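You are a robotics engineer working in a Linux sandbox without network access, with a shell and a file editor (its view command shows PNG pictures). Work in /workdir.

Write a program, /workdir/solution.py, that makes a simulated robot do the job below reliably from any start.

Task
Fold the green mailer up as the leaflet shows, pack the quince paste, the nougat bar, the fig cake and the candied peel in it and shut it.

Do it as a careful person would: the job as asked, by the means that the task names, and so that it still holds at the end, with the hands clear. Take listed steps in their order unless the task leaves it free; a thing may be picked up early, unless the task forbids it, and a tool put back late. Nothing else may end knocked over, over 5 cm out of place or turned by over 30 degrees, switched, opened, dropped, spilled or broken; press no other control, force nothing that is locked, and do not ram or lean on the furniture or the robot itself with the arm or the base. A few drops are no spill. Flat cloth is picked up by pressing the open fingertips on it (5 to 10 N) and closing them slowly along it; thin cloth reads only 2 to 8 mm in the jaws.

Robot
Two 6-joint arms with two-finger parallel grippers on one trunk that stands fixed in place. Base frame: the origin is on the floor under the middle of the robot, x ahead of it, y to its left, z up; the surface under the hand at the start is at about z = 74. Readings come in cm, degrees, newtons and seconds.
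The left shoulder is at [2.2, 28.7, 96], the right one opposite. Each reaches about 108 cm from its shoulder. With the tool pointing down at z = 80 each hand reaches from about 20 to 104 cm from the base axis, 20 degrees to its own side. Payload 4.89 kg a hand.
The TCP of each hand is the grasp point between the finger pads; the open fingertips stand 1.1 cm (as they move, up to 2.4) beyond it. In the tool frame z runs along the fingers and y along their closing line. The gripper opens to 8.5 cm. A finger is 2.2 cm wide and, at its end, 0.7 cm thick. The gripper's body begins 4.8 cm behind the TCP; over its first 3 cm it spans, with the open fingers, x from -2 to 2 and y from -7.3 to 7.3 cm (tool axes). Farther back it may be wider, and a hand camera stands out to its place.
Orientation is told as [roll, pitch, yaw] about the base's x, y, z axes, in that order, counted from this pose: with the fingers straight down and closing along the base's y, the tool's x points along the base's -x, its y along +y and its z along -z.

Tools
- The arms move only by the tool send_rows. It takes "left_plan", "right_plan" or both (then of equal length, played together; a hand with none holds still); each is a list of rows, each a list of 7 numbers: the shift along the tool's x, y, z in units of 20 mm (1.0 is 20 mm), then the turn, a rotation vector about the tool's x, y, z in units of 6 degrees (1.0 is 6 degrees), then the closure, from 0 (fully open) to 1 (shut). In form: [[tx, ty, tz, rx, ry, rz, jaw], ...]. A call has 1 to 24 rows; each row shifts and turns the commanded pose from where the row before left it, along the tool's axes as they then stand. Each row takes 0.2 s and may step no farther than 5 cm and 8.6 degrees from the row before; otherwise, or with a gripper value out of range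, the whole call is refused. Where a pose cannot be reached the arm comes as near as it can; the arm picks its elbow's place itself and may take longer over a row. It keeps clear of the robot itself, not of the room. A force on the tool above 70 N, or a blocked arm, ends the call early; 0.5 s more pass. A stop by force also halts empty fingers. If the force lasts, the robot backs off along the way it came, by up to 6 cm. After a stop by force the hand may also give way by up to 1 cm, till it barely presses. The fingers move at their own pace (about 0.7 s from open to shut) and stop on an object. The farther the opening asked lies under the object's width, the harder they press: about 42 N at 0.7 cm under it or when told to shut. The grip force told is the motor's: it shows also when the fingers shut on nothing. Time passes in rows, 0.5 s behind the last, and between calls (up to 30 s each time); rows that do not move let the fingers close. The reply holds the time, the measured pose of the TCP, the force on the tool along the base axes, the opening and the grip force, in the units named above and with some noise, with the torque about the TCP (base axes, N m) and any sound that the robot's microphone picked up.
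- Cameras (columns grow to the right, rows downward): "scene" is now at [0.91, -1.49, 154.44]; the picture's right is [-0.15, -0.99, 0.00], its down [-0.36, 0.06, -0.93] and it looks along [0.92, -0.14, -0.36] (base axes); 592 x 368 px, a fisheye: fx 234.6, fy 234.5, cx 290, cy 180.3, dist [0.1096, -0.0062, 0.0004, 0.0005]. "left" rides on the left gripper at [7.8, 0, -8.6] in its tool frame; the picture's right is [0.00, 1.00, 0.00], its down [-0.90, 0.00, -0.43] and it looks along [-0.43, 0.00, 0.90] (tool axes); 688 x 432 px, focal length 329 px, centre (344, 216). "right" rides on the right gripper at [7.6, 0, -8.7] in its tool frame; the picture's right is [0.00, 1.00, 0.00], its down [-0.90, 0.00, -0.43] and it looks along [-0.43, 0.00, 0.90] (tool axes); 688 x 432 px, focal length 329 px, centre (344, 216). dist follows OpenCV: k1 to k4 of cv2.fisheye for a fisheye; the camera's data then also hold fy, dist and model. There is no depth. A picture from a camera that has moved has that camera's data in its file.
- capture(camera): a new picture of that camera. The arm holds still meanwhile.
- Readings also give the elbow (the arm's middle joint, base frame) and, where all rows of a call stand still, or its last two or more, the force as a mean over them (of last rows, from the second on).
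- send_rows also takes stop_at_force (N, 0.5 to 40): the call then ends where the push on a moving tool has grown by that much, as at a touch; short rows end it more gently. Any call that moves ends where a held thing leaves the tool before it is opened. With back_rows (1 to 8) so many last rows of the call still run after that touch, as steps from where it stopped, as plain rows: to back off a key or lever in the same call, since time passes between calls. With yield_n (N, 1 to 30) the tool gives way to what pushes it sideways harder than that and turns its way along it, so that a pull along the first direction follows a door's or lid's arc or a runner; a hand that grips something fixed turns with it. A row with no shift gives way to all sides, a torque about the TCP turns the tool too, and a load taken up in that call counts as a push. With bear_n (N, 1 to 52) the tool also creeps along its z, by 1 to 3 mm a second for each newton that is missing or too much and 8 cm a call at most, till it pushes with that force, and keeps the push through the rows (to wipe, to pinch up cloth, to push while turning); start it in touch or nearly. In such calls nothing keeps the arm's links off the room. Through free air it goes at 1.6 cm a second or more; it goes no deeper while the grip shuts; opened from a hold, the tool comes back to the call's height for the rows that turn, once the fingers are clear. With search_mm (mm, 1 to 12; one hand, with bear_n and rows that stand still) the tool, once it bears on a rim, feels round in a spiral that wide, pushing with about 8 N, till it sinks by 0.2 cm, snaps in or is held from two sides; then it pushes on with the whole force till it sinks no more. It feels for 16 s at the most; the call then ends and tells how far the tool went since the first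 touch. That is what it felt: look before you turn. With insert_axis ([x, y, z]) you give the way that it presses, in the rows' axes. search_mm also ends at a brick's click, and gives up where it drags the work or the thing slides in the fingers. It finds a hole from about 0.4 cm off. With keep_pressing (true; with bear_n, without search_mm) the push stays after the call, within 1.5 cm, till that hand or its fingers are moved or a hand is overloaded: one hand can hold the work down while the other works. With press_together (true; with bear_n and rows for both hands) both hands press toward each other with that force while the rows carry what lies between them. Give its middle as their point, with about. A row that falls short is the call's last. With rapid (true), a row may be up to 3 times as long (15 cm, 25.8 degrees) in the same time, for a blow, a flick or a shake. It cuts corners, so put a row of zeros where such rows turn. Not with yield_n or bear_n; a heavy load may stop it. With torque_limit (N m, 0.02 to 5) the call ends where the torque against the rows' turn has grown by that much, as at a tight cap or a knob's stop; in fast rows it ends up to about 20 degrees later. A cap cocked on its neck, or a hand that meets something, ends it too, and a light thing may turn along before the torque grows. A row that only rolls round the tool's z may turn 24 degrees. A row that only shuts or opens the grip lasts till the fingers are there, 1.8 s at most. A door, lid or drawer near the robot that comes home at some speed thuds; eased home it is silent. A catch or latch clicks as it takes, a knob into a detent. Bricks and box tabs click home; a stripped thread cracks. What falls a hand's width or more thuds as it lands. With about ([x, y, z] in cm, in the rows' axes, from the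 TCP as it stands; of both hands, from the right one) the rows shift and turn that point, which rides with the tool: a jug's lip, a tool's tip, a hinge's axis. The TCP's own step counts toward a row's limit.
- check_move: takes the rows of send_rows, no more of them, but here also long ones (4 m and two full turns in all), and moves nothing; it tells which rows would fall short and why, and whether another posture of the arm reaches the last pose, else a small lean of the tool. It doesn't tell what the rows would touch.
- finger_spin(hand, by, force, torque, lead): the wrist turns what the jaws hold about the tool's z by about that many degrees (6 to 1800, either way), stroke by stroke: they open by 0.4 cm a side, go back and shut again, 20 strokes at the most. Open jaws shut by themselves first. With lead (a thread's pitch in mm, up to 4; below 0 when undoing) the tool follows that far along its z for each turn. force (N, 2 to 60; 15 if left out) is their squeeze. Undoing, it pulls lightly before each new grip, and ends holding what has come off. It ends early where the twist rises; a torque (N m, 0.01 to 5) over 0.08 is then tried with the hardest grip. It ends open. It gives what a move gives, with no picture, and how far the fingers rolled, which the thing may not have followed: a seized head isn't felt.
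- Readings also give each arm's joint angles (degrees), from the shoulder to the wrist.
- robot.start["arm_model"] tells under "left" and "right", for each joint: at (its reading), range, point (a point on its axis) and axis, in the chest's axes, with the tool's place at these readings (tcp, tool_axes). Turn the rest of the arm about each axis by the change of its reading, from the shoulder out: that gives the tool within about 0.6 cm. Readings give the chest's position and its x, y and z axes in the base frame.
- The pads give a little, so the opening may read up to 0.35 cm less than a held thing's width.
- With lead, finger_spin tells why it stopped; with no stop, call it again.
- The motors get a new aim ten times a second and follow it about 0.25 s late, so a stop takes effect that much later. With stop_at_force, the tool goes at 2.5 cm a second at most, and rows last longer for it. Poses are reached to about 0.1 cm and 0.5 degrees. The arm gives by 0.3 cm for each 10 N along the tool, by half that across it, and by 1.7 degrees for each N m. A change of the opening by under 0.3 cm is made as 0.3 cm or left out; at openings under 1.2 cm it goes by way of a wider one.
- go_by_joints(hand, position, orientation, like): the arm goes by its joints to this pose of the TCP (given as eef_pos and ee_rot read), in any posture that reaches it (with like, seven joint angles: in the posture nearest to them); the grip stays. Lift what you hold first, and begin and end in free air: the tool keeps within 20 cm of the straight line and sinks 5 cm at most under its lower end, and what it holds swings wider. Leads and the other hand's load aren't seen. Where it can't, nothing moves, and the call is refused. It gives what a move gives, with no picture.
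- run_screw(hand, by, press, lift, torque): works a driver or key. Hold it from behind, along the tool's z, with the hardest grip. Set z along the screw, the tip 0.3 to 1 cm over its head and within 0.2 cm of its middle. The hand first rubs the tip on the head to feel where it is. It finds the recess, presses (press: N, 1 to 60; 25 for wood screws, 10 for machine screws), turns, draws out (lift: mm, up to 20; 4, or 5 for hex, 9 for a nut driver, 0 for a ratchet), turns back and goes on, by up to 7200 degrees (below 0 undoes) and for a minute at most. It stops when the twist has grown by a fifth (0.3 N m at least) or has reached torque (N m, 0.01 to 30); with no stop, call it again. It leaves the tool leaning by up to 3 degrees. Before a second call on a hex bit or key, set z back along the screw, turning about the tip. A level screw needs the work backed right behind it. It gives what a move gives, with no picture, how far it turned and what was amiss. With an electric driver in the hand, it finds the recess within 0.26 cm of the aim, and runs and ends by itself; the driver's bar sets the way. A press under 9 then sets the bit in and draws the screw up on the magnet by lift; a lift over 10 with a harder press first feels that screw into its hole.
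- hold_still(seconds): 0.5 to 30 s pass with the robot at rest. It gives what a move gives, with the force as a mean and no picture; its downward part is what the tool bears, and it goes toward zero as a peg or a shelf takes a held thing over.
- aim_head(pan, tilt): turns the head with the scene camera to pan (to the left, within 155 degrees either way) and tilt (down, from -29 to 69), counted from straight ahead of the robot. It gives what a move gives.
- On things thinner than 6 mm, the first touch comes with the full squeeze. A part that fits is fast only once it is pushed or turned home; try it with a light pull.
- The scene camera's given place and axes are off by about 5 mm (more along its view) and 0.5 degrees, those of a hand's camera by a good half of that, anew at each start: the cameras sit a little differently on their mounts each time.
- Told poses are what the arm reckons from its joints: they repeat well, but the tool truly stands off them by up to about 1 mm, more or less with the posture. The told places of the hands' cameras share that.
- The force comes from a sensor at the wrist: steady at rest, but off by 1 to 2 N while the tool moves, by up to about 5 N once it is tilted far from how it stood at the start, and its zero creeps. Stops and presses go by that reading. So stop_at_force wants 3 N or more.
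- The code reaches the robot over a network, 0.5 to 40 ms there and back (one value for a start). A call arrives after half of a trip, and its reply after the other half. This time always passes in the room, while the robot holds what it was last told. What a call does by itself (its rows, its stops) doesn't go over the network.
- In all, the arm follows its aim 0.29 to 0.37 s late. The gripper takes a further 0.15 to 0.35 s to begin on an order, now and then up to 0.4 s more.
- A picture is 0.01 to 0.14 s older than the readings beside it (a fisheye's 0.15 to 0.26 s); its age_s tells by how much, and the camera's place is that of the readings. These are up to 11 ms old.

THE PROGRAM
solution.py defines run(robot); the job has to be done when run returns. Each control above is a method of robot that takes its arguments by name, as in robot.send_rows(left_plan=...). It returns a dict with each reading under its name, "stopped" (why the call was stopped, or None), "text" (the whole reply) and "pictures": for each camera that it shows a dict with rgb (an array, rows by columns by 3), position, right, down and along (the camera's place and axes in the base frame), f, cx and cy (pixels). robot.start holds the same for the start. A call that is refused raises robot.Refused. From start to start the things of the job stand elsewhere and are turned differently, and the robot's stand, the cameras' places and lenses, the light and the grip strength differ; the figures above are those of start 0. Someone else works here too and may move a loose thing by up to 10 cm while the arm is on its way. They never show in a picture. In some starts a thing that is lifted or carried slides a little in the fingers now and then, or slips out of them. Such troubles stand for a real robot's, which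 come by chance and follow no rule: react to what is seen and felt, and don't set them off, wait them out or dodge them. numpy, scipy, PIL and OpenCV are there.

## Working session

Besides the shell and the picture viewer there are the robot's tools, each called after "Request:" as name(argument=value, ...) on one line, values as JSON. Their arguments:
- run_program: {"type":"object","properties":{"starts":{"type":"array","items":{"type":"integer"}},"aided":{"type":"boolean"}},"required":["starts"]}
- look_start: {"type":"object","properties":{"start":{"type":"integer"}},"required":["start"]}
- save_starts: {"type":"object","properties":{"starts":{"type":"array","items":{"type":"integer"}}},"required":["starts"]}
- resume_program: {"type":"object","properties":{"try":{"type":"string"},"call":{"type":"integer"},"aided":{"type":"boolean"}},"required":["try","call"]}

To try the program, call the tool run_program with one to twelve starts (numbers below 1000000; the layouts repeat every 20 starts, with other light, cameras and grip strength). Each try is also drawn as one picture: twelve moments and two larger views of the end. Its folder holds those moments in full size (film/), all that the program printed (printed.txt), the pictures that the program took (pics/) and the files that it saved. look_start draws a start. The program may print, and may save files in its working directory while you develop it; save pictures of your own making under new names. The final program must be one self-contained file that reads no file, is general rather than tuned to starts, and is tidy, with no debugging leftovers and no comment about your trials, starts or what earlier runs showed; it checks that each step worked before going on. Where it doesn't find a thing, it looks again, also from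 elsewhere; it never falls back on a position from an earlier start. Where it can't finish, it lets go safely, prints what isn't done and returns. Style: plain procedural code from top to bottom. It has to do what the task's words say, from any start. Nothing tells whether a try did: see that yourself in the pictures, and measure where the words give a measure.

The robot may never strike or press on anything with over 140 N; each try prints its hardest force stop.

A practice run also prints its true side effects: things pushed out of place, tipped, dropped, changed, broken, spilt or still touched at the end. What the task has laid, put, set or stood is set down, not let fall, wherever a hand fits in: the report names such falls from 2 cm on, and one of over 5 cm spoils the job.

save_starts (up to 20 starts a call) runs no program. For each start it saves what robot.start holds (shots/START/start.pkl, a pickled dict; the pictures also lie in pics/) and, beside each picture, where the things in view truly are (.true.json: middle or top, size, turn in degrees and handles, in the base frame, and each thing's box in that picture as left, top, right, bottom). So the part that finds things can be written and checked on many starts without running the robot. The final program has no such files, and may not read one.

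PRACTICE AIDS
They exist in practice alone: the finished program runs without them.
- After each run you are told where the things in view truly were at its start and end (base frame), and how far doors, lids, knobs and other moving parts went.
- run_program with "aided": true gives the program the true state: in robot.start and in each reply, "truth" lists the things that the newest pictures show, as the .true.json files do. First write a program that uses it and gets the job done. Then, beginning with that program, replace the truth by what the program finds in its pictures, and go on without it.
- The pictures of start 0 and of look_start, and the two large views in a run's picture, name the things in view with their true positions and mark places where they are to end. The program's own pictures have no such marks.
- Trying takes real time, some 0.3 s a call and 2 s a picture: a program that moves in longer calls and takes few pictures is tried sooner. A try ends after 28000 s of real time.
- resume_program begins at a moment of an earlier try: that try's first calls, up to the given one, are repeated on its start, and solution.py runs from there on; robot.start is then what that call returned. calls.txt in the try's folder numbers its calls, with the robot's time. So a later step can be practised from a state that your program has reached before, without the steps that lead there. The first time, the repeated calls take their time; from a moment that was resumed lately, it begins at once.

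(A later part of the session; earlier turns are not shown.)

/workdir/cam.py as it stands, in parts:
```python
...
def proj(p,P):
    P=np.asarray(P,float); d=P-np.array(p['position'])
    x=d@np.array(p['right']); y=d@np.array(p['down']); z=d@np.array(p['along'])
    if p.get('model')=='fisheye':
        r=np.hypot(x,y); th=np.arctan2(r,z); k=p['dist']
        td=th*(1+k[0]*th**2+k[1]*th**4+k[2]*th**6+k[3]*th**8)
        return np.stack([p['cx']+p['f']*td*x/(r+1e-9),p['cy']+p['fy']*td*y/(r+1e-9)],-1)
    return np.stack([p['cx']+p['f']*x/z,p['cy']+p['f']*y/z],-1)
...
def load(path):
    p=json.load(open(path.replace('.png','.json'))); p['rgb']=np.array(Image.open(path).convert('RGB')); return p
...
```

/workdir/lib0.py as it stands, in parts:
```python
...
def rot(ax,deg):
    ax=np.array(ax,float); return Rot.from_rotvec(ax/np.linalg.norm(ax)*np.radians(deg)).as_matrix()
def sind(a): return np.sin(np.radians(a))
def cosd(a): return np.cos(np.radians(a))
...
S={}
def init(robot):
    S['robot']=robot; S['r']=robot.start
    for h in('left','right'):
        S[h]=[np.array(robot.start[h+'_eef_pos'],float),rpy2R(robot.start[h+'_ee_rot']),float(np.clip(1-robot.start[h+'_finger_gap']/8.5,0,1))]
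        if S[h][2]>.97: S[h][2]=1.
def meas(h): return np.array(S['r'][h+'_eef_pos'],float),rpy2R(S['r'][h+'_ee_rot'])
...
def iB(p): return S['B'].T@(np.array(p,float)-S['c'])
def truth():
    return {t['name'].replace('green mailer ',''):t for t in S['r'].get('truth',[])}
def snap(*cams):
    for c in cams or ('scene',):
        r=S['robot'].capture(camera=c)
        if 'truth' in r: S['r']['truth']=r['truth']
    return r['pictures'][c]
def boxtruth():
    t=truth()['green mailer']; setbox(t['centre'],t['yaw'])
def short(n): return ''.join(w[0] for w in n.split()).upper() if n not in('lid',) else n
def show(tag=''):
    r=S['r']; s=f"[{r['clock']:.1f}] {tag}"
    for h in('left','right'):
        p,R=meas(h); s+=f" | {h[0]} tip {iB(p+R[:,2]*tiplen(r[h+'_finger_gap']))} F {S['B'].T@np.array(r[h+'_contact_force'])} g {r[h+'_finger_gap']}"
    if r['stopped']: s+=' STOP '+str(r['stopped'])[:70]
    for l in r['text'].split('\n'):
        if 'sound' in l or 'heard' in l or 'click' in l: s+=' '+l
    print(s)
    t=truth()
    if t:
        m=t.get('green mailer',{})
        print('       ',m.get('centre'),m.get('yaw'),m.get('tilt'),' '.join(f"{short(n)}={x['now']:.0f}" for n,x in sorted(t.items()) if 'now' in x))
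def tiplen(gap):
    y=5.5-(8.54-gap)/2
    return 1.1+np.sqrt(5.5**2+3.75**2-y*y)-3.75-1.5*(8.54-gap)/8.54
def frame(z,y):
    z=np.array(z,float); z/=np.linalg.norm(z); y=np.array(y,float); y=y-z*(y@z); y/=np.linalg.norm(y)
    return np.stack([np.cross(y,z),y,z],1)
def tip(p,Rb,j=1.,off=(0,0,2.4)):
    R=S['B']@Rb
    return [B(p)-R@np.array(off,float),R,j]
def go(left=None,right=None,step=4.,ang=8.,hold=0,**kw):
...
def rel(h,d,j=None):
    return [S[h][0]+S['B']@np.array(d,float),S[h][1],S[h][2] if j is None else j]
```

Request:
run_program(starts=[4], aided=true)

```text
start 4: the program ran to its end; ended at 95 s after 47 calls; force stops 0; side effects: gift box is still touched; picture: runs/004_start4/film.png
truly, at the start (base frame, cm): green mailer middle [54.4, -8.0, 74.1], turned -87.0 degrees; quince paste middle [74.0, 30.1, 74.9], turned -173.0 degrees; green mailer inside top [54.8, -8.0, 74.3], turned -87.0 degrees; nougat bar middle [69.8, 16.0, 74.8], turned 44.0 degrees; fig cake middle [83.1, -26.7, 74.9], turned 17.0 degrees; candied peel middle [55.7, -36.5, 74.8], turned 34.0 degrees; green mailer left inner wall middle [53.4, 11.1, 74.1], turned to 0.0 degrees (shut 90.0, open 0.0); green mailer left wall top middle [53.5, 7.9, 74.1], turned to 0.0 degrees (shut 90.0, open 0.0); green mailer left outer wall middle [53.7, 4.7, 74.1], turned to -0.0 degrees (shut 90.0, open 0.0); green mailer right inner wall middle [55.4, -27.2, 74.1], turned to 0.0 degrees (shut 90.0, open 0.0); green mailer right wall top middle [55.2, -24.0, 74.1], turned to 0.0 degrees (shut 90.0, open 0.0); green mailer right outer wall middle [55.1, -20.8, 74.1], turned to -0.0 degrees (shut 90.0, open 0.0); green mailer left back ear middle [62.1, 4.4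, 74.1], turned to 0.0 degrees (shut 90.0, open 0.0); green mailer left front ear middle [45.3, 3.5, 74.1], turned to -0.0 degrees (shut 90.0, open 0.0); green mailer right front ear middle [46.6, -20.4, 74.1], turned to -0.0 degrees (shut 90.0, open 0.0); green mailer right back ear middle [63.4, -19.5, 74.1], turned to 0.0 degrees (shut 90.0, open 0.0)
truly, at the end (base frame, cm): green mailer middle [54.8, -8.0, 74.1], turned -85.0 degrees; quince paste middle [74.0, 30.1, 74.9], turned -173.0 degrees; green mailer inside top [55.2, -8.0, 74.3], turned -85.0 degrees; fig cake middle [83.1, -26.7, 74.9], turned 17.0 degrees; candied peel middle [55.7, -36.5, 74.8], turned 34.0 degrees; green mailer left outer wall middle [53.7, 4.7, 74.1], turned to 0.0 degrees (shut 90.0, open 0.0); green mailer front wall middle [46.3, -8.7, 74.2], turned to 0.0 degrees (shut 90.0, open 0.0); green mailer back wall middle [63.3, -7.3, 74.1], turned to 0.0 degrees (shut 90.0, open 0.0); green mailer left wall top middle [53.5, 7.9, 74.1], turned to -0.0 degrees (shut 90.0, open 0.0); green mailer right front ear middle [47.4, -20.7, 74.2], turned to -0.0 degrees (shut 90.0, open 0.0); green mailer left front ear middle [45.4, 3.2, 74.2], turned to 0.0 degrees (shut 90.0, open 0.0); green mailer left inner wall middle [53.2, 11.1, 74.1], turned to -0.0 degrees (shut 90.0, open 0.0); green mailer right outer wall middle [55.8, -20.7, 74.2], turned to 0.0 degrees (shut 90.0, open 0.0); green mailer left lid wing middle [70.9, 4.2, 74.1], turned to 0.0 degrees (shut 90.0, open 0.0); green mailer lid middle [71.7, -6.6, 74.1], turned to -0.0 degrees (shut 90.0, open 0.0); green mailer right wall top middle [56.1, -24.0, 74.2], turned to -0.0 degrees (shut 90.0, open 0.0)
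truly, parts that move: green mailer left inner wall turns from 90 (shut) to 0 (open) degrees: 0 at the start, 0 to 0 on the way, -0 at the end; green mailer left wall top turns from 90 (shut) to 0 (open) degrees: 0 at the start, 0 to 0 on the way, -0 at the end; green mailer left outer wall turns from 90 (shut) to 0 (open) degrees: -0 at the start, -0 to -0 on the way, 0 at the end; green mailer right inner wall turns from 90 (shut) to 0 (open) degrees: 0 at the start, 0 to 0 on the way, -0 at the end; green mailer right wall top turns from 90 (shut) to 0 (open) degrees: 0 at the start, 0 to 0 on the way, -0 at the end; green mailer right outer wall turns from 90 (shut) to 0 (open) degrees: -0 at the start, -0 to -0 on the way, 0 at the end; green mailer left back ear turns from 90 (shut) to 0 (open) degrees: 0 at the start, 0 to 0 on the way, 0 at the end; green mailer left front ear turns from 90 (shut) to 0 (open) degrees: -0 at the start, -0 to -0 on the way, 0 at the end
-5.09  2.13  0.41] F [-0.13 -0.59  2.4 ] g 0.0 | r tip [  4.02 -11.14   5.04] F [-0.1   0.01 -0.4 ] g 0.0
        [54.8, -8.0, 74.1] -85.0 0 BW=0 FW=0 LFE=0 LIW=-0 LLW=0 LOW=0 LWT=-0 lid=-0 RFE=0 ROW=0 RWT=-0
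[53.7] over 2 | l tip [-5.09  2.13  0.41] F [-0.15 -0.89  2.3 ] g 0.0 | r tip [ 3.98 -4.23  4.21] F [-0.15 -0.89 -0.3 ] g 0.0
        [54.8, -8.0, 74.1] -85.0 0 BW=0 FW=0 LFE=0 LIW=-0 LLW=0 LOW=0 LWT=-0 lid=-0 RFE=0 ROW=0 RWT=-0
[57.2] back | l tip [-5.09  2.13  0.41] F [-0.13 -0.49  2.6 ] g 0.0 | r tip [  4.   -11.18   5.04] F [ 0.17 -0.51 -0.5 ] g 0.0
        [54.8, -8.0, 74.1] -85.0 0 BW=0 FW=0 LFE=0 LIW=-0 LLW=0 LOW=0 LWT=-0 lid=-0 RFE=0 ROW=0 RWT=-0
[60.1] wait | l tip [-5.09  2.13  0.41] F [-0.34 -0.68  2.2 ] g 0.0 | r tip [  4.01 -11.17   5.05] F [-0.31 -0.18 -0.4 ] g 0.0
        [54.8, -8.0, 74.1] -85.0 0 BW=0 FW=0 LFE=0 LIW=-0 LLW=0 LOW=0 LWT=-0 lid=-0 RFE=0 ROW=0 RWT=-0
[68.4] over 3 | l tip [-5.09  2.13  0.41] F [-0.13 -0.49  2.1 ] g 0.0 | r tip [ 4.02 -3.14  3.8 ] F [ 0.45 -1.02 -0.5 ] g 0.0
        [54.8, -8.0, 74.1] -85.0 0 BW=0 FW=0 LFE=0 LIW=-0 LLW=0 LOW=0 LWT=-0 RBE=0 RFE=0 ROW=0 RWT=-0
[72.3] back | l tip [-5.09  2.13  0.41] F [-0.13 -0.59  2.7 ] g 0.0 | r tip [  4.   -11.08   5.15] F [-0.02 -0.4  -0.6 ] g 0.0
        [54.8, -8.0, 74.1] -85.0 0 BW=0 FW=0 LFE=0 LIW=-0 LLW=0 LOW=0 LWT=-0 lid=-0 RFE=0 ROW=0 RWT=-0
[75.2] wait | l tip [-5.09  2.13  0.41] F [-0.24 -0.69  2.4 ] g 0.0 | r tip [  4.   -11.08   5.15] F [ 0.27 -0.52 -0.2 ] g 0.0
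        [54.8, -8.0, 74.1] -85.0 0 BW=0 FW=0 LFE=0 LIW=-0 LLW=0 LOW=0 LWT=-0 lid=-0 RFE=0 ROW=0 RWT=-0
[84.0] over 4 | l tip [-5.09  2.13  0.41] F [-0.34 -0.68  2.3 ] g 0.0 | r tip [ 3.99 -2.08  3.52] F [-0.25 -0.89 -0.8 ] g 0.0
        [54.8, -8.0, 74.1] -85.0 0 BW=0 FW=0 LFE=0 LIW=-0 LLW=0 LOW=0 LWT=-0 RBE=0 RFE=0 ROW=0 RWT=-0
[88.3] back | l tip [-5.09  2.13  0.41] F [-0.23 -0.49  2.3 ] g 0.0 | r tip [  3.95 -11.05   5.22] F [-0.13 -0.59 -0.4 ] g 0.0
        [54.8, -8.0, 74.1] -85.0 0 BW=0 FW=0 LFE=0 LIW=-0 LLW=0 LOW=0 LWT=-0 lid=-0 RFE=-0 ROW=0 RWT=-0
[91.2] wait | l tip [-5.09  2.13  0.41] F [-0.54 -0.67  2.5 ] g 0.0 | r tip [  3.96 -11.05   5.22] F [-0.32 -0.38 -0.4 ] g 0.0
        [54.8, -8.0, 74.1] -85.0 0 BW=0 FW=0 LFE=0 LIW=-0 LLW=0 LOW=0 LWT=-0 lid=-0 RFE=-0 ROW=0 RWT=-0
[95.2]  | l tip [-5.09  2.13  0.41] F [-0.53 -0.57  2.3 ] g 0.0 | r tip [ 4.01 -9.08  4.29] F [-0.36 -1.18  0.1 ] g 0.0
        [54.8, -8.0, 74.1] -85.0 0 BW=0 FW=0 LFE=0 LIW=-0 LLW=0 LOW=0 LWT=-0 lid=-0 RFE=-0 ROW=0 RWT=-0
```

```bash
cd /workdir; cat > last.sh <<'E'
#!/bin/bash
d=$(ls -d /workdir/runs/* | sort | tail -1); echo $d; cat $d/printed.txt | cut -c1-${1:-220}
E
chmod +x last.sh; ./last.sh
```

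```text
/workdir/runs/004_start4
[2.8] above | l tip [-5.08  1.95 10.05] F [-0.13 -0.59  0.4 ] g 0.0 | r tip [  4.   -13.05  10.03] F [ 0.28 -0.32  0.1 ] g 0.0
        [54.4, -8.0, 74.1] -87.0 0 BW=-0 FW=0 LBE=0 LFE=-0 LIW=0 LLW=0 LOW=-0 LWT=0 RFE=-0 ROW=-0
[4.3] low | l tip [-5.03  2.03  1.53] F [-0.45 -0.88  0.2 ] g 0.0 | r tip [  4.03 -13.     1.06] F [-0.23 -0.49 -0.1 ] g 0.0
        [54.4, -8.0, 74.1] -87.0 0 BW=-0 FW=0 LBE=0 LFE=-0 LIW=0 LLW=0 LOW=-0 LWT=0 RFE=-0 ROW=-0
[6.4] hold | l tip [-5.06  2.02  0.34] F [-0.42 -2.28  7.7 ] g 0.0 | r tip [  4.   -12.55   0.11] F [-0.29 -1.69 -0.1 ] g 0.0
        [54.4, -8.0, 74.1] -87.0 0 BW=0 FW=0 LBE=0 LFE=0 LIW=-0 LLW=-0 LOW=0 LWT=-0 RFE=-0 ROW=0
[8.3] edge | l tip [-5.08  2.14  0.41] F [ 0.16 -0.71  2.  ] g 0.0 | r tip [  3.99 -12.12   0.04] F [-0.12 -0.29 -0.5 ] g 0.0 STOP stopped in row 7 (right hand): the force on the tool changed by as muc
        [54.8, -8.0, 74.1] -85.0 0 BW=0 FW=0 LBE=0 LFE=0 LIW=-0 LLW=0 LOW=0 LWT=-0 RFE=0 ROW=0
[9.6] push | l tip [-5.08  2.14  0.41] F [ 0.08 -0.3   2.  ] g 0.0 | r tip [  4.01 -12.06   0.03] F [-0.23 -0.49 -0.6 ] g 0.0
        [54.8, -8.0, 74.1] -85.0 0 BW=-0 FW=0 LBE=0 LFE=0 LIW=-0 LLW=0 LOW=0 LWT=-0 RFE=0 ROW=0
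[11.1] arc 5 | l tip [-5.08  2.14  0.41] F [ 0.19 -0.11  2.4 ] g 0.0 | r tip [  4.02 -12.08   0.45] F [ 0.18 -0.41 -0.4 ] g 0.0
        [54.8, -8.0, 74.1] -85.0 0 BW=-0 FW=0 LFE=0 LIW=-0 LLW=0 LOW=0 lid=0 RBE=0 RFE=0 ROW=0 RWT=0
[12.4] arc 10 | l tip [-5.08  2.13  0.41] F [ 0.28 -0.32  2.5 ] g 0.0 | r tip [  4.03 -12.01   0.92] F [ 0.06 -0.8  -0.7 ] g 0.0
        [54.8, -8.0, 74.1] -85.0 0 BW=-0 FW=0 LFE=0 LIW=-0 LLW=0 LOW=0 lid=0 RBE=0 RFE=0 ROW=0 RWT=0
[14.1] arc 20 | l tip [-5.08  2.13  0.41] F [ 0.08 -0.4   2.3 ] g 0.0 | r tip [  4.03 -11.67   1.81] F [-0.22 -0.39 -0.8 ] g 0.0
        [54.8, -8.0, 74.1] -85.0 0 BW=-0 FW=0 LFE=0 LIW=-0 LLW=0 LOW=0 lid=0 RBE=0 RFE=0 ROW=0 RWT=0
[15.8] arc 30 | l tip [-5.09  2.13  0.41] F [ 0.09 -0.2   2.2 ] g 0.0 | r tip [  4.05 -11.23   2.67] F [-0.02 -0.4  -0.6 ] g 0.0
        [54.8, -8.0, 74.1] -85.0 0 BW=0 FW=0 LFE=0 LIW=-0 LLW=0 LOW=0 lid=0 RBE=0 RFE=0 ROW=0 RWT=0
[18.1] arc 45 | l tip [-5.09  2.13  0.41] F [-0.14 -0.79  2.5 ] g 0.0 | r tip [  4.05 -10.25   3.68] F [-0.34 -0.68 -0.6 ] g 0.0
        [54.8, -8.0, 74.1] -85.0 0 BW=0 FW=0 LFE=0 LIW=-0 LLW=0 LOW=0 lid=-0 RBE=0 RFE=0 ROW=0 RWT=0
[20.4] arc 60 | l tip [-5.09  2.13  0.41] F [-0.24 -0.79  2.7 ] g 0.0 | r tip [ 4.   -9.    4.48] F [ 0.27 -0.61 -0.1 ] g 0.0
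        [54.8, -8.0, 74.1] -85.0 0 BW=0 FW=0 LFE=0 LIW=-0 LLW=0 LOW=0 lid=-0 RFE=0 RIW=-0 ROW=0 RWT=0
[22.8] arc 75 | l tip [-5.09  2.13  0.41] F [-0.14 -0.79  2.5 ] g 0.0 | r tip [ 4.01 -7.54  4.96] F [ 0.06 -0.7  -0.3 ] g 0.0
        [54.8, -8.0, 74.1] -85.0 0 BW=0 FW=0 LFE=0 LIW=-0 LLW=0 LOW=0 lid=-0 RFE=0 RIW=-0 ROW=0 RWT=0
[25.1] arc 90 | l tip [-5.09  2.13  0.41] F [-0.01 -0.2   2.8 ] g 0.0 | r tip [ 4.04 -5.99  5.07] F [-0.14 -0.79  0.  ] g 0.0
        [54.8, -8.0, 74.1] -85.0 0 BW=0 FW=0 LFE=0 LIW=-0 LLW=0 LOW=0 lid=-0 RFE=0 RIW=-0 ROW=0 RWT=0
[25.1]  | l tip [-5.09  2.13  0.41] F [-0.01 -0.2   2.8 ] g 0.0 | r tip [ 4.04 -5.99  5.07] F [-0.14 -0.79  0.  ] g 0.0
        [54.8, -8.0, 74.1] -85.0 0 BW=0 FW=0 LFE=0 LIW=-0 LLW=0 LOW=0 LWT=-0 lid=-0 RFE=0 ROW=0 RWT=0
[26.5] over 0 | l tip [-5.09  2.13  0.41] F [-0.23 -0.59  2.2 ] g 0.0 | r tip [ 4.03 -6.    5.07] F [-0.23 -0.59  0.1 ] g 0.0
        [54.8, -8.0, 74.1] -85.0 0 BW=0 FW=0 LFE=0 LIW=-0 LLW=0 LOW=0 LWT=-0 lid=-0 RFE=0 ROW=0 RWT=0
[29.4] back | l tip [-5.09  2.13  0.41] F [-0.12 -0.39  2.2 ] g 0.0 | r tip [  3.96 -11.07   5.06] F [-0.5   0.03 -0.3 ] g 0.0
        [54.8, -8.0, 74.1] -85.0 0 BW=0 FW=0 LFE=0 LIW=-0 LLW=0 LOW=0 LWT=-0 lid=-0 RFE=0 ROW=0 RWT=-0
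[32.3] wait | l tip [-5.09  2.13  0.41] F [-0.32 -0.38  2.3 ] g 0.0 | r tip [  3.96 -11.07   5.06] F [-0.1   0.01 -0.5 ] g 0.0
        [54.8, -8.0, 74.1] -85.0 0 BW=0 FW=0 LFE=0 LIW=-0 LLW=0 LOW=0 LWT=-0 lid=-0 RFE=0 ROW=0 RWT=-0
[39.7] over 1 | l tip [-5.09  2.13  0.41] F [-0.24 -0.69  2.3 ] g 0.0 | r tip [ 4.01 -5.11  4.6 ] F [-0.55 -0.87 -0.4 ] g 0.0
        [54.8, -8.0, 74.1] -85.0 0 BW=0 FW=0 LFE=0 LIW=-0 LLW=0 LOW=0 LWT=-0 lid=-0 RFE=0 ROW=0 RWT=-0
[43.0] back | l tip [-5.09  2.13  0.41] F [ 0.06 -0.7   2.8 ] g 0.0 | r tip [  4.02 -11.14   5.04] F [ 0.09 -0.2  -0.5 ] g 0.0
        [54.8, -8.0, 74.1] -85.0 0 BW=0 FW=0 LFE=0 LIW=-0 LLW=0 LOW=0 LWT=-0 lid=-0 RFE=0 ROW=0 RWT=-0
[45.9] wait | l tip [-5.09  2.13  0.41] F [-0.13 -0.59  2.4 ] g 0.0 | r tip [  4.02 -11.14   5.04] F [-0.1   0.01 -0.4 ] g 0.0
        [54.8, -8.0, 74.1] -85.0 0 BW=0 FW=0 LFE=0 LIW=-0 LLW=0 LOW=0 LWT=-0 lid=-0 RFE=0 ROW=0 RWT=-0
[53.7] over 2 | l tip [-5.09  2.13  0.41] F [-0.15 -0.89  2.3 ] g 0.0 | r tip [ 3.98 -4.23  4.21] F [-0.15 -0.89 -0.3 ] g 0.0
        [54.8, -8.0, 74.1] -85.0 0 BW=0 FW=0 LFE=0 LIW=-0 LLW=0 LOW=0 LWT=-0 lid=-0 RFE=0 ROW=0 RWT=-0
[57.2] back | l tip [-5.09  2.13  0.41] F [-0.13 -0.49  2.6 ] g 0.0 | r tip [  4.   -11.18   5.04] F [ 0.17 -0.51 -0.5 ] g 0.0
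        [54.8, -8.0, 74.1] -85.0 0 BW=0 FW=0 LFE=0 LIW=-0 LLW=0 LOW=0 LWT=-0 lid=-0 RFE=0 ROW=0 RWT=-0
[60.1] wait | l tip [-5.09  2.13  0.41] F [-0.34 -0.68  2.2 ] g 0.0 | r tip [  4.01 -11.17   5.05] F [-0.31 -0.18 -0.4 ] g 0.0
        [54.8, -8.0, 74.1] -85.0 0 BW=0 FW=0 LFE=0 LIW=-0 LLW=0 LOW=0 LWT=-0 lid=-0 RFE=0 ROW=0 RWT=-0
[68.4] over 3 | l tip [-5.09  2.13  0.41] F [-0.13 -0.49  2.1 ] g 0.0 | r tip [ 4.02 -3.14  3.8 ] F [ 0.45 -1.02 -0.5 ] g 0.0
        [54.8, -8.0, 74.1] -85.0 0 BW=0 FW=0 LFE=0 LIW=-0 LLW=0 LOW=0 LWT=-0 RBE=0 RFE=0 ROW=0 RWT=-0
[72.3] back | l tip [-5.09  2.13  0.41] F [-0.13 -0.59  2.7 ] g 0.0 | r tip [  4.   -11.08   5.15] F [-0.02 -0.4  -0.6 ] g 0.0
        [54.8, -8.0, 74.1] -85.0 0 BW=0 FW=0 LFE=0 LIW=-0 LLW=0 LOW=0 LWT=-0 lid=-0 RFE=0 ROW=0 RWT=-0
[75.2] wait | l tip [-5.09  2.13  0.41] F [-0.24 -0.69  2.4 ] g 0.0 | r tip [  4.   -11.08   5.15] F [ 0.27 -0.52 -0.2 ] g 0.0
        [54.8, -8.0, 74.1] -85.0 0 BW=0 FW=0 LFE=0 LIW=-0 LLW=0 LOW=0 LWT=-0 lid=-0 RFE=0 ROW=0 RWT=-0
[84.0] over 4 | l tip [-5.09  2.13  0.41] F [-0.34 -0.68  2.3 ] g 0.0 | r tip [ 3.99 -2.08  3.52] F [-0.25 -0.89 -0.8 ] g 0.0
        [54.8, -8.0, 74.1] -85.0 0 BW=0 FW=0 LFE=0 LIW=-0 LLW=0 LOW=0 LWT=-0 RBE=0 RFE=0 ROW=0 RWT=-0
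[88.3] back | l tip [-5.09  2.13  0.41] F [-0.23 -0.49  2.3 ] g 0.0 | r tip [  3.95 -11.05   5.22] F [-0.13 -0.59 -0.4 ] g 0.0
        [54.8, -8.0, 74.1] -85.0 0 BW=0 FW=0 LFE=0 LIW=-0 LLW=0 LOW=0 LWT=-0 lid=-0 RFE=-0 ROW=0 RWT=-0
[91.2] wait | l tip [-5.09  2.13  0.41] F [-0.54 -0.67  2.5 ] g 0.0 | r tip [  3.96 -11.05   5.22] F [-0.32 -0.38 -0.4 ] g 0.0
        [54.8, -8.0, 74.1] -85.0 0 BW=0 FW=0 LFE=0 LIW=-0 LLW=0 LOW=0 LWT=-0 lid=-0 RFE=-0 ROW=0 RWT=-0
[95.2]  | l tip [-5.09  2.13  0.41] F [-0.53 -0.57  2.3 ] g 0.0 | r tip [ 4.01 -9.08  4.29] F [-0.36 -1.18  0.1 ] g 0.0
        [54.8, -8.0, 74.1] -85.0 0 BW=0 FW=0 LFE=0 LIW=-0 LLW=0 LOW=0 LWT=-0 lid=-0 RFE=-0 ROW=0 RWT=-0
```

```bash
cd /workdir; python3 - <<'E'
s=open('lib0.py').read()
s=s.replace("def show(tag=''):","LOG=open('/workdir/log.txt','w')\ndef log(*a): print(*a,file=LOG,flush=True)\nPREV={}\ndef show(tag=''):")
a=s.index("    r=S['r']; s=f\"["); b=s.index("def tiplen")
s=s[:a]+'''    r=S['r']; s=f"[{r['clock']:.0f}] {tag}"
    f=lambda v,n=2:' '.join(f'{x:.{n}f}' for x in v)
    for h in('left','right'):
        p,R=meas(h); s+=f" |{h[0]} {f(iB(p+R[:,2]*tiplen(r[h+'_finger_gap'])))} F {f(S['B'].T@np.array(r[h+'_contact_force']),0)}"
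        if r[h+'_finger_gap']>.03: s+=f" g{r[h+'_finger_gap']}"
    if r['stopped']: s+=' STOP '+str(r['stopped'])[:70]
    for l in r['text'].split('\\n'):
        if 'sound' in l or 'heard' in l or 'click' in l: s+=' '+l
    t=truth()
    if t:
        m=t.get('green mailer')
        if m:
            k=f"{f(m['centre'],1)} {m['yaw']:.0f} {m['tilt']}"
            if PREV.get('m')!=k: s+=' |M '+k
            PREV['m']=k
        s+=' |'
        for n,x in sorted(t.items()):
            if 'now' in x and abs(x['now']-PREV.get(n,0))>.6:
                s+=f" {short(n)}={x['now']:.0f}"; PREV[n]=x['now']
    log(s)
'''+s[b:]
open('lib0.py','w').write(s)
E
cat > solution.py <<'E'
exec(open('/workdir/lib0.py').read())
def run(robot):
    init(robot); boxtruth()
    D=frame(-W,-U)
    RL=rot(V,-35)@D
    RR=D
    go(left=tip([-2,2,10],RL),right=tip([2,-13,10],RR),hold=3)
    go(left=tip([-2,2,1.5],RL),right=tip([2,-13,1],RR),hold=1); show('low')
    r=go(left=tip([-2,2,-0.1],RL),right=tip([2.5,-13,.06],RR),step=.3,hold=2); show('hold')
    r=go(right=tip([2.5,-12.3,.06],RR),step=.1,hold=2); show('edge')
    p0=S['right'][0].copy()
    for a in (5,10,20,30,45,60,75,90):
        go(right=[p0+S['B']@np.array([0,5.72*(1-cosd(a))+a*.002,5.72*sind(a)-a*.008]),S['right'][1],1.],step=.3); show(f'arc {a}')
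    snap('left','right','scene'); show()
    p1=S['right'][0].copy()
    for dv in (0,1,2,3,4):
        go(right=[p1+S['B']@np.array([0,dv,-dv*.45]),S['right'][1],1.],step=.4,hold=2); show(f'over {dv}')
        go(right=[p1+S['B']@np.array([0,-5.,0]),S['right'][1],1.],step=.6,hold=2); show(f'back')
        go(right=rel('right',[0,0,0]),hold=10); show(f'wait')
        go(right=[p1+S['B']@np.array([0,-6,-3]),S['right'][1],1.],step=.6)
        go(right=[p1+S['B']@np.array([0,-3,-1]),S['right'][1],1.],step=.6)
    snap('left','right','scene'); show()
E
```

```text
(no output)
```

Request:
run_program(starts=[4], aided=true)

```text
start 4: the program ran to its end; ended at 92 s after 43 calls; force stops 0; side effects: gift box is still touched; picture: runs/005_start4/film.png
truly, at the start (base frame, cm): green mailer middle [54.4, -8.0, 74.1], turned -87.0 degrees; quince paste middle [74.0, 30.1, 74.9], turned -173.0 degrees; green mailer inside top [54.8, -8.0, 74.3], turned -87.0 degrees; nougat bar middle [69.8, 16.0, 74.8], turned 44.0 degrees; fig cake middle [83.1, -26.7, 74.9], turned 17.0 degrees; candied peel middle [55.7, -36.5, 74.8], turned 34.0 degrees; green mailer left inner wall middle [53.4, 11.1, 74.1], turned to 0.0 degrees (shut 90.0, open 0.0); green mailer left wall top middle [53.5, 7.9, 74.1], turned to 0.0 degrees (shut 90.0, open 0.0); green mailer left outer wall middle [53.7, 4.7, 74.1], turned to -0.0 degrees (shut 90.0, open 0.0); green mailer right inner wall middle [55.4, -27.2, 74.1], turned to 0.0 degrees (shut 90.0, open 0.0); green mailer right wall top middle [55.2, -24.0, 74.1], turned to 0.0 degrees (shut 90.0, open 0.0); green mailer right outer wall middle [55.1, -20.8, 74.1], turned to -0.0 degrees (shut 90.0,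 open 0.0); green mailer left back ear middle [62.1, 4.4, 74.1], turned to 0.0 degrees (shut 90.0, open 0.0); green mailer left front ear middle [45.3, 3.5, 74.1], turned to -0.0 degrees (shut 90.0, open 0.0); green mailer right front ear middle [46.6, -20.4, 74.1], turned to -0.0 degrees (shut 90.0, open 0.0); green mailer right back ear middle [63.4, -19.5, 74.1], turned to 0.0 degrees (shut 90.0, open 0.0)
truly, at the end (base frame, cm): green mailer middle [54.6, -8.0, 74.1], turned -87.0 degrees; quince paste middle [74.0, 30.1, 74.9], turned -173.0 degrees; green mailer inside top [55.0, -8.0, 74.3], turned -87.0 degrees; fig cake middle [83.1, -26.7, 74.9], turned 17.0 degrees; candied peel middle [55.7, -36.5, 74.8], turned 34.0 degrees; green mailer front wall middle [46.1, -8.6, 74.2], turned to 1.2 degrees (shut 90.0, open 0.0); green mailer back wall middle [63.1, -7.5, 74.2], turned to 0.0 degrees (shut 90.0, open 0.0); green mailer left outer wall middle [53.8, 4.7, 74.1], turned to 0.0 degrees (shut 90.0, open 0.0); green mailer right front ear middle [46.9, -20.5, 74.2], turned to -0.0 degrees (shut 90.0, open 0.0); green mailer left wall top middle [53.6, 7.9, 74.2], turned to -0.0 degrees (shut 90.0, open 0.0); green mailer left front ear middle [45.4, 3.4, 74.2], turned to -0.0 degrees (shut 90.0, open 0.0); green mailer lid middle [71.5, -7.0, 74.2], turned to -0.0 degrees (shut 90.0, open 0.0); green mailer right outer wall middle [55.3, -20.8, 74.1], turned to 0.0 degrees (shut 90.0, open 0.0); green mailer left inner wall middle [53.4, 11.1, 74.2], turned to -0.0 degrees (shut 90.0, open 0.0); green mailer right back ear middle [63.7, -19.5, 74.2], turned to 0.0 degrees (shut 90.0, open 0.0); green mailer right wall top middle [55.5, -24.0, 74.2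], turned to -0.0 degrees (shut 90.0, open 0.0)
truly, parts that move: green mailer left inner wall turns from 90 (shut) to 0 (open) degrees: 0 at the start, 0 to 0 on the way, -0 at the end; green mailer left wall top turns from 90 (shut) to 0 (open) degrees: 0 at the start, 0 to 0 on the way, -0 at the end; green mailer left outer wall turns from 90 (shut) to 0 (open) degrees: -0 at the start, -0 to -0 on the way, 0 at the end; green mailer right inner wall turns from 90 (shut) to 0 (open) degrees: 0 at the start, 0 to 0 on the way, 0 at the end; green mailer right wall top turns from 90 (shut) to 0 (open) degrees: 0 at the start, 0 to 0 on the way, -0 at the end; green mailer right outer wall turns from 90 (shut) to 0 (open) degrees: -0 at the start, -0 to -0 on the way, 0 at the end; green mailer left back ear turns from 90 (shut) to 0 (open) degrees: 0 at the start, 0 to 0 on the way, 0 at the end; green mailer left front ear turns from 90 (shut) to 0 (open) degrees: -0 at the start, -0 to -0 on the way, -0 at the end
```

```bash
cd /workdir; cat log.txt
```

```text
[4] low |l -2.01 2.05 1.47 F -0 -1 0 |r 2.00 -12.97 1.00 F 0 -1 0 |M 54.4 -8.0 74.1 -87 0 |
[7] hold |l -2.04 2.00 0.31 F -1 -3 9 |r 2.42 -13.00 0.03 F -0 -0 -0 |
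[9] edge |l -2.05 2.07 0.31 F -1 -1 9 |r 2.45 -12.44 0.06 F 1 -3 0 |M 54.5 -8.0 74.1 -87 0 |
[10] arc 5 |l -2.06 2.11 0.31 F -1 -1 9 |r 2.46 -12.24 0.51 F 0 -0 -0 |M 54.6 -8.0 74.1 -87 0 | FW=1
[11] arc 10 |l -2.06 2.11 0.31 F -1 -1 9 |r 2.47 -12.14 0.91 F 0 -0 -1 |
[13] arc 20 |l -2.05 2.11 0.31 F -1 -1 9 |r 2.48 -11.91 1.87 F -0 -1 -1 |
[14] arc 30 |l -2.05 2.10 0.31 F -1 -0 9 |r 2.45 -11.42 2.63 F -0 -0 -0 |
[16] arc 45 |l -2.05 2.10 0.31 F -1 -0 9 |r 2.48 -10.53 3.70 F -0 -0 -1 |
[18] arc 60 |l -2.05 2.10 0.31 F -1 -0 9 |r 2.51 -9.31 4.50 F -0 -1 -0 |
[20] arc 75 |l -2.05 2.10 0.31 F -1 -0 9 |r 2.48 -7.91 4.99 F 0 -1 -0 |
[21] arc 90 |l -2.05 2.10 0.31 F -1 -0 9 |r 2.52 -6.40 5.06 F 0 -1 -1 |
[21]  |l -2.05 2.10 0.31 F -1 -0 9 |r 2.52 -6.40 5.06 F 0 -1 -1 |
[23] over 0 |l -2.05 2.10 0.31 F -1 -0 9 |r 2.52 -6.40 5.07 F -0 -1 -0 |
[26] back |l -2.05 2.10 0.31 F -1 -0 9 |r 2.47 -11.41 5.06 F -0 -0 -0 |
[29] wait |l -2.05 2.10 0.31 F -1 -0 9 |r 2.48 -11.40 5.05 F -0 -0 -0 |
[36] over 1 |l -2.04 2.10 0.31 F -1 -0 9 |r 2.52 -5.55 4.64 F -0 -1 0 |
[39] back |l -2.03 2.09 0.31 F -1 -1 9 |r 2.50 -11.52 5.04 F -0 -0 -0 |
[42] wait |l -2.03 2.09 0.31 F -1 -0 9 |r 2.50 -11.52 5.04 F -0 -0 -0 |
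[50] over 2 |l -2.03 2.09 0.31 F -1 -0 9 |r 2.44 -4.62 4.22 F -0 -1 0 |
[54] back |l -2.03 2.09 0.31 F -0 -1 9 |r 2.51 -11.55 5.16 F -0 -0 -0 |
[56] wait |l -2.03 2.09 0.31 F -1 -0 9 |r 2.52 -11.55 5.16 F -1 -0 -0 |
[65] over 3 |l -2.03 2.09 0.31 F -1 -1 9 |r 2.48 -3.62 3.91 F -0 -0 -0 |
[69] back |l -2.03 2.09 0.31 F -1 -0 9 |r 2.48 -11.68 5.28 F -1 0 -1 |
[72] wait |l -2.03 2.09 0.31 F -1 -1 9 |r 2.48 -11.67 5.28 F -0 -0 -1 |
[80] over 4 |l -2.03 2.09 0.31 F -1 -1 9 |r 2.53 -2.61 3.64 F -0 -1 -1 |
[85] back |l -2.02 2.09 0.31 F -1 -0 9 |r 2.45 -11.58 5.33 F -0 -1 -1 |
[88] wait |l -2.02 2.09 0.31 F -1 -0 9 |r 2.45 -11.57 5.33 F -0 -1 -1 |
[92]  |l -2.02 2.09 0.31 F -1 -0 9 |r 2.48 -9.59 4.36 F -0 -1 -1 |
```

```bash
cd /workdir; cat > solution.py <<'E'
exec(open('/workdir/lib0.py').read())
def run(robot):
    init(robot); boxtruth()
    D=frame(-W,-U)
    RL=rot(V,-35)@D
    RR=D
    go(left=tip([-2,2,10],RL),right=tip([2,-14,10],RR),hold=3)
    go(left=tip([-2,2,1.5],RL),right=tip([2,-14,1],RR),hold=1); show('low')
    go(right=tip([2,-14,-.3],RR),step=.3,hold=3); show('press table')
    for k in range(3):
        go(right=rel('right',[.5,0,0]),step=.1); show('drag table')
    go(right=tip([2.5,-13,1],RR))
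    r=go(left=tip([-2,2,-0.5],RL),right=tip([2.5,-13,.06],RR),step=.3,hold=2); show('hold')
    for v in (-12.4,-12.3,-12.2,-12.1):
        r=go(right=tip([2.5,v,.06],RR),step=.1,hold=2); show('edge')
    p0=S['right'][0].copy()
    for a in (1,2,3,5,7,10,15,20,30,45,60,75,90):
        go(right=[p0+S['B']@np.array([0,5.72*(1-cosd(a))+min(a,10)*.01,5.72*sind(a)-a*.008]),S['right'][1],1.],step=.3); show(f'arc {a}')
        if a==5: snap('right')
    snap('left','right','scene'); show()
    p1=S['right'][0].copy()
    for dv in (0,1,2,3,4):
        go(right=[p1+S['B']@np.array([0,dv,-dv*.45]),S['right'][1],1.],step=.6,hold=2); show(f'over {dv}')
        go(right=[p1+S['B']@np.array([0,-5.,0]),S['right'][1],1.],step=1,hold=2); show(f'back')
        go(right=rel('right',[0,0,0]),hold=10); show(f'wait')
        go(right=[[p1+S['B']@np.array(d),S['right'][1],1.] for d in ([0,-6,-3],[0,-3,-1])],step=1)
    snap('left','right','scene'); show()
E
```

```text
(no output)
```

Request:
run_program(starts=[4], aided=true)

```text
start 4: the program ran to its end; ended at 91 s after 52 calls; force stops 0; side effects: gift box is still touched; picture: runs/006_start4/film.png
truly, at the start (base frame, cm): green mailer middle [54.4, -8.0, 74.1], turned -87.0 degrees; quince paste middle [74.0, 30.1, 74.9], turned -173.0 degrees; green mailer inside top [54.8, -8.0, 74.3], turned -87.0 degrees; nougat bar middle [69.8, 16.0, 74.8], turned 44.0 degrees; fig cake middle [83.1, -26.7, 74.9], turned 17.0 degrees; candied peel middle [55.7, -36.5, 74.8], turned 34.0 degrees; green mailer left inner wall middle [53.4, 11.1, 74.1], turned to 0.0 degrees (shut 90.0, open 0.0); green mailer left wall top middle [53.5, 7.9, 74.1], turned to 0.0 degrees (shut 90.0, open 0.0); green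 mailer left outer wall middle [53.7, 4.7, 74.1], turned to -0.0 degrees (shut 90.0, open 0.0); green mailer right inner wall middle [55.4, -27.2, 74.1], turned to 0.0 degrees (shut 90.0, open 0.0); green mailer right wall top middle [55.2, -24.0, 74.1], turned to 0.0 degrees (shut 90.0, open 0.0); green mailer right outer wall middle [55.1, -20.8, 74.1], turned to -0.0 degrees (shut 90.0, open 0.0); green mailer left back ear middle [62.1, 4.4, 74.1], turned to 0.0 degrees (shut 90.0, open 0.0); green mailer left front ear middle [45.3, 3.5, 74.1], turned to -0.0 degrees (shut 90.0, open 0.0); green mailer right front ear middle [46.6, -20.4, 74.1], turned to -0.0 degrees (shut 90.0, open 0.0); green mailer right back ear middle [63.4, -19.5, 74.1], turned to 0.0 degrees (shut 90.0, open 0.0)
truly, at the end (base frame, cm): green mailer middle [54.6, -8.0, 74.1], turned -86.0 degrees; quince paste middle [74.0, 30.1, 74.9], turned -173.0 degrees; green mailer inside top [55.0, -8.0, 74.3], turned -86.0 degrees; fig cake middle [83.1, -26.7, 74.9], turned 17.0 degrees; candied peel middle [55.7, -36.5, 74.8], turned 34.0 degrees; green mailer front wall middle [46.1, -8.6, 74.2], turned to 1.1 degrees (shut 90.0, open 0.0); green mailer back wall middle [63.2, -7.5, 74.2], turned to 0.0 degrees (shut 90.0, open 0.0); green mailer left outer wall middle [53.8, 4.7, 74.2], turned to 0.1 degrees (shut 90.0, open 0.0); green mailer right front ear middle [47.0, -20.5, 74.2], turned to 0.0 degrees (shut 90.0, open 0.0); green mailer left wall top middle [53.6, 7.9, 74.2], turned to -0.0 degrees (shut 90.0, open 0.0); green mailer left front ear middle [45.5, 3.4, 74.2], turned to 0.0 degrees (shut 90.0, open 0.0); green mailer right outer wall middle [55.4, -20.8, 74.2],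 turned to 0.0 degrees (shut 90.0, open 0.0); green mailer lid middle [71.5, -7.0, 74.2], turned to -0.0 degrees (shut 90.0, open 0.0); green mailer left inner wall middle [53.4, 11.1, 74.2], turned to -0.0 degrees (shut 90.0, open 0.0); green mailer right back ear middle [63.8, -19.5, 74.2], turned to 0.0 degrees (shut 90.0, open 0.0); green mailer right wall top middle [55.7, -24.0, 74.2], turned to -0.0 degrees (shut 90.0, open 0.0)
truly, parts that move: green mailer left inner wall turns from 90 (shut) to 0 (open) degrees: 0 at the start, 0 to 0 on the way, -0 at the end; green mailer left wall top turns from 90 (shut) to 0 (open) degrees: 0 at the start, 0 to 0 on the way, -0 at the end; green mailer left outer wall turns from 90 (shut) to 0 (open) degrees: -0 at the start, -0 to 0.1 on the way, 0.1 at the end; green mailer right inner wall turns from 90 (shut) to 0 (open) degrees: 0 at the start, 0 to 0 on the way, 0 at the end; green mailer right wall top turns from 90 (shut) to 0 (open) degrees: 0 at the start, 0 to 0 on the way, -0 at the end; green mailer right outer wall turns from 90 (shut) to 0 (open) degrees: -0 at the start, -0 to 0.1 on the way, 0 at the end; green mailer left back ear turns from 90 (shut) to 0 (open) degrees: 0 at the start, 0 to 0 on the way, 0 at the end; green mailer left front ear turns from 90 (shut) to 0 (open) degrees: -0 at the start, -0 to -0 on the way, 0 at the end
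```

```bash
cd /workdir; cat log.txt
```

```text
[4] low |l -1.99 2.00 1.50 F -0 -1 0 |r 2.02 -13.98 1.02 F -0 -0 -0 |M 54.4 -8.0 74.1 -87 0 |
[7] press table |l -2.00 2.02 1.52 F -0 -1 1 |r 1.98 -13.96 0.01 F 1 -3 9 |
[8] drag table |l -2.01 2.03 1.51 F -0 -1 0 |r 2.32 -13.90 -0.00 F -5 -0 7 |
[10] drag table |l -2.01 2.03 1.51 F -0 -0 0 |r 2.85 -13.90 0.01 F -4 -1 7 |
[12] drag table |l -2.01 2.02 1.51 F -0 -1 0 |r 3.30 -13.91 -0.00 F -5 -1 8 |
[15] hold |l -2.03 2.00 0.25 F -2 -5 17 |r 2.48 -13.01 0.15 F -0 -1 0 |
[18] edge |l -2.02 2.01 0.25 F -2 -4 17 |r 2.47 -12.53 0.10 F 0 -5 0 |
[19] edge |l -2.01 2.06 0.25 F -2 -4 17 |r 2.50 -12.48 0.10 F 1 -6 0 |
[20] edge |l -2.03 2.11 0.28 F -2 -2 16 |r 2.50 -12.37 0.09 F 0 -6 0 |M 54.5 -8.0 74.1 -87 0 |
[22] edge |l -2.03 2.14 0.28 F -2 -1 16 |r 2.52 -12.34 0.09 F 1 -8 1 |M 54.6 -8.0 74.1 -87 0 |
[22] arc 1 |l -2.03 2.17 0.28 F -2 -1 16 |r 2.55 -12.30 0.11 F 1 -7 -1 |M 54.6 -8.0 74.1 -86 0 |
[23] arc 2 |l -2.04 2.19 0.27 F -2 -0 16 |r 2.55 -12.29 0.11 F 1 -7 -0 |
[24] arc 3 |l -2.04 2.19 0.27 F -2 -0 16 |r 2.55 -12.29 0.25 F -0 -6 -1 | FW=2
[25] arc 5 |l -2.04 2.20 0.28 F -1 0 16 |r 2.49 -12.26 0.50 F -0 -6 0 | FW=2
[26] arc 7 |l -2.04 2.21 0.27 F -1 0 16 |r 2.51 -11.99 0.73 F -0 -0 -0 | FW=1
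[27] arc 10 |l -2.04 2.20 0.27 F -2 -0 16 |r 2.50 -11.91 0.96 F 0 -1 -0 |
[28] arc 15 |l -2.04 2.20 0.27 F -2 -0 16 |r 2.50 -11.84 1.44 F 0 -0 -0 |
[29] arc 20 |l -2.04 2.20 0.27 F -1 0 16 |r 2.46 -11.72 1.88 F 0 -1 -0 |
[31] arc 30 |l -2.04 2.20 0.27 F -1 -0 16 |r 2.47 -11.20 2.68 F -0 -0 -0 |
[33] arc 45 |l -2.04 2.19 0.27 F -1 0 16 |r 2.46 -10.36 3.76 F 0 -1 -0 |
[34] arc 60 |l -2.03 2.19 0.27 F -1 -0 16 |r 2.49 -9.14 4.56 F -0 -0 0 |
[36] arc 75 |l -2.03 2.19 0.27 F -2 -0 16 |r 2.49 -7.71 5.01 F -0 -0 -0 |
[38] arc 90 |l -2.03 2.19 0.27 F -1 -0 16 |r 2.49 -6.25 5.06 F -1 -0 0 |
[38]  |l -2.03 2.19 0.27 F -1 -0 16 |r 2.49 -6.25 5.06 F -1 -0 0 |
[39] over 0 |l -2.03 2.19 0.27 F -1 0 16 |r 2.49 -6.25 5.07 F -0 -1 0 |
[41] back |l -2.03 2.19 0.27 F -1 -0 16 |r 2.58 -11.24 5.10 F 0 0 -0 |
[44] wait |l -2.03 2.19 0.27 F -1 -0 16 |r 2.58 -11.23 5.09 F 0 -0 -0 |
[49] over 1 |l -2.03 2.19 0.27 F -1 -0 16 |r 2.50 -5.21 4.61 F 0 -1 -0 |
[52] back |l -2.03 2.19 0.27 F -1 -0 16 |r 2.46 -11.21 5.10 F -0 -0 -0 |
[54] wait |l -2.03 2.19 0.27 F -1 -0 16 |r 2.47 -11.21 5.09 F -0 -1 -0 |
[60] over 2 |l -2.03 2.19 0.27 F -1 0 16 |r 2.50 -4.24 4.09 F -0 -1 -0 |
[62] back |l -2.03 2.19 0.27 F -1 -0 16 |r 2.54 -11.20 5.05 F -0 -0 -1 |
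[65] wait |l -2.03 2.19 0.27 F -1 -0 16 |r 2.54 -11.19 5.05 F -0 -0 -1 |
[71] over 3 |l -2.02 2.18 0.27 F -1 -0 16 |r 2.46 -3.12 3.72 F 0 -1 -0 |
[74] back |l -2.02 2.18 0.27 F -1 -0 16 |r 2.53 -11.12 5.02 F -1 -0 -0 |
[77] wait |l -2.02 2.18 0.27 F -1 0 16 |r 2.54 -11.12 5.02 F -1 -0 -1 |
[83] over 4 |l -2.02 2.18 0.27 F -1 -0 16 |r 2.51 -2.19 3.18 F -0 -1 -0 |
[86] back |l -2.02 2.18 0.27 F -1 -0 16 |r 2.55 -11.15 5.04 F -0 -1 -1 |
[89] wait |l -2.02 2.18 0.27 F -1 -0 16 |r 2.55 -11.15 5.03 F 0 -0 -1 |
[91]  |l -2.02 2.18 0.27 F -1 -0 16 |r 2.51 -9.17 3.97 F -0 -1 -1 |
```

```bash
cd /workdir; cat > mont.py <<'E'
import sys,glob,os
from PIL import Image,ImageDraw
d=sorted(glob.glob('/workdir/runs/*'))[-1]
args=sys.argv[1:]
if args and args[0].startswith('r='): d=sorted(glob.glob('/workdir/runs/'+args.pop(0)[2:]+'*'))[-1]
cols=2; sc=1.
while args and '=' in args[0]:
    k,v=args.pop(0).split('=')
    if k=='c': cols=int(v)
    if k=='s': sc=float(v)
fs=[f for f in sorted(glob.glob(d+'/pics/*.png')) if not os.path.basename(f).startswith('000')]
print(d,[os.path.basename(f)[:-4] for f in fs][-40:])
if args: fs=[f for a in args for f in (fs[int(a):] if a.startswith('-') else fs) if a.startswith('-') or a in os.path.basename(f)]
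w,h=int(688*sc),int(432*sc)
M=Image.new('RGB',(w*cols,h*((len(fs)+cols-1)//cols)))
for i,f in enumerate(fs):
    im=Image.open(f).convert('RGB')
    if 'scene' not in f: im=im.rotate(180).resize((w,h),Image.LANCZOS)
    else:
        import cam,numpy as np
        p=cam.load(f)
        c=cam.proj(p,[float(os.environ.get('CX',58)),float(os.environ.get('CY',-4)),78]); im=im.crop((c[0]-100,c[1]-63,c[0]+100,c[1]+63)).resize((w,h),Image.LANCZOS)
    ImageDraw.Draw(im).text((4,4),os.path.basename(f),fill='yellow')
    M.paste(im,((i%cols)*w,(i//cols)*h))
M.save('/workdir/pics/a.png')
E
python3 mont.py -7
```

```text
/workdir/runs/006_start4 ['021_right', '033_left', '034_right', '035_scene', '065_left', '066_right', '067_scene']
```

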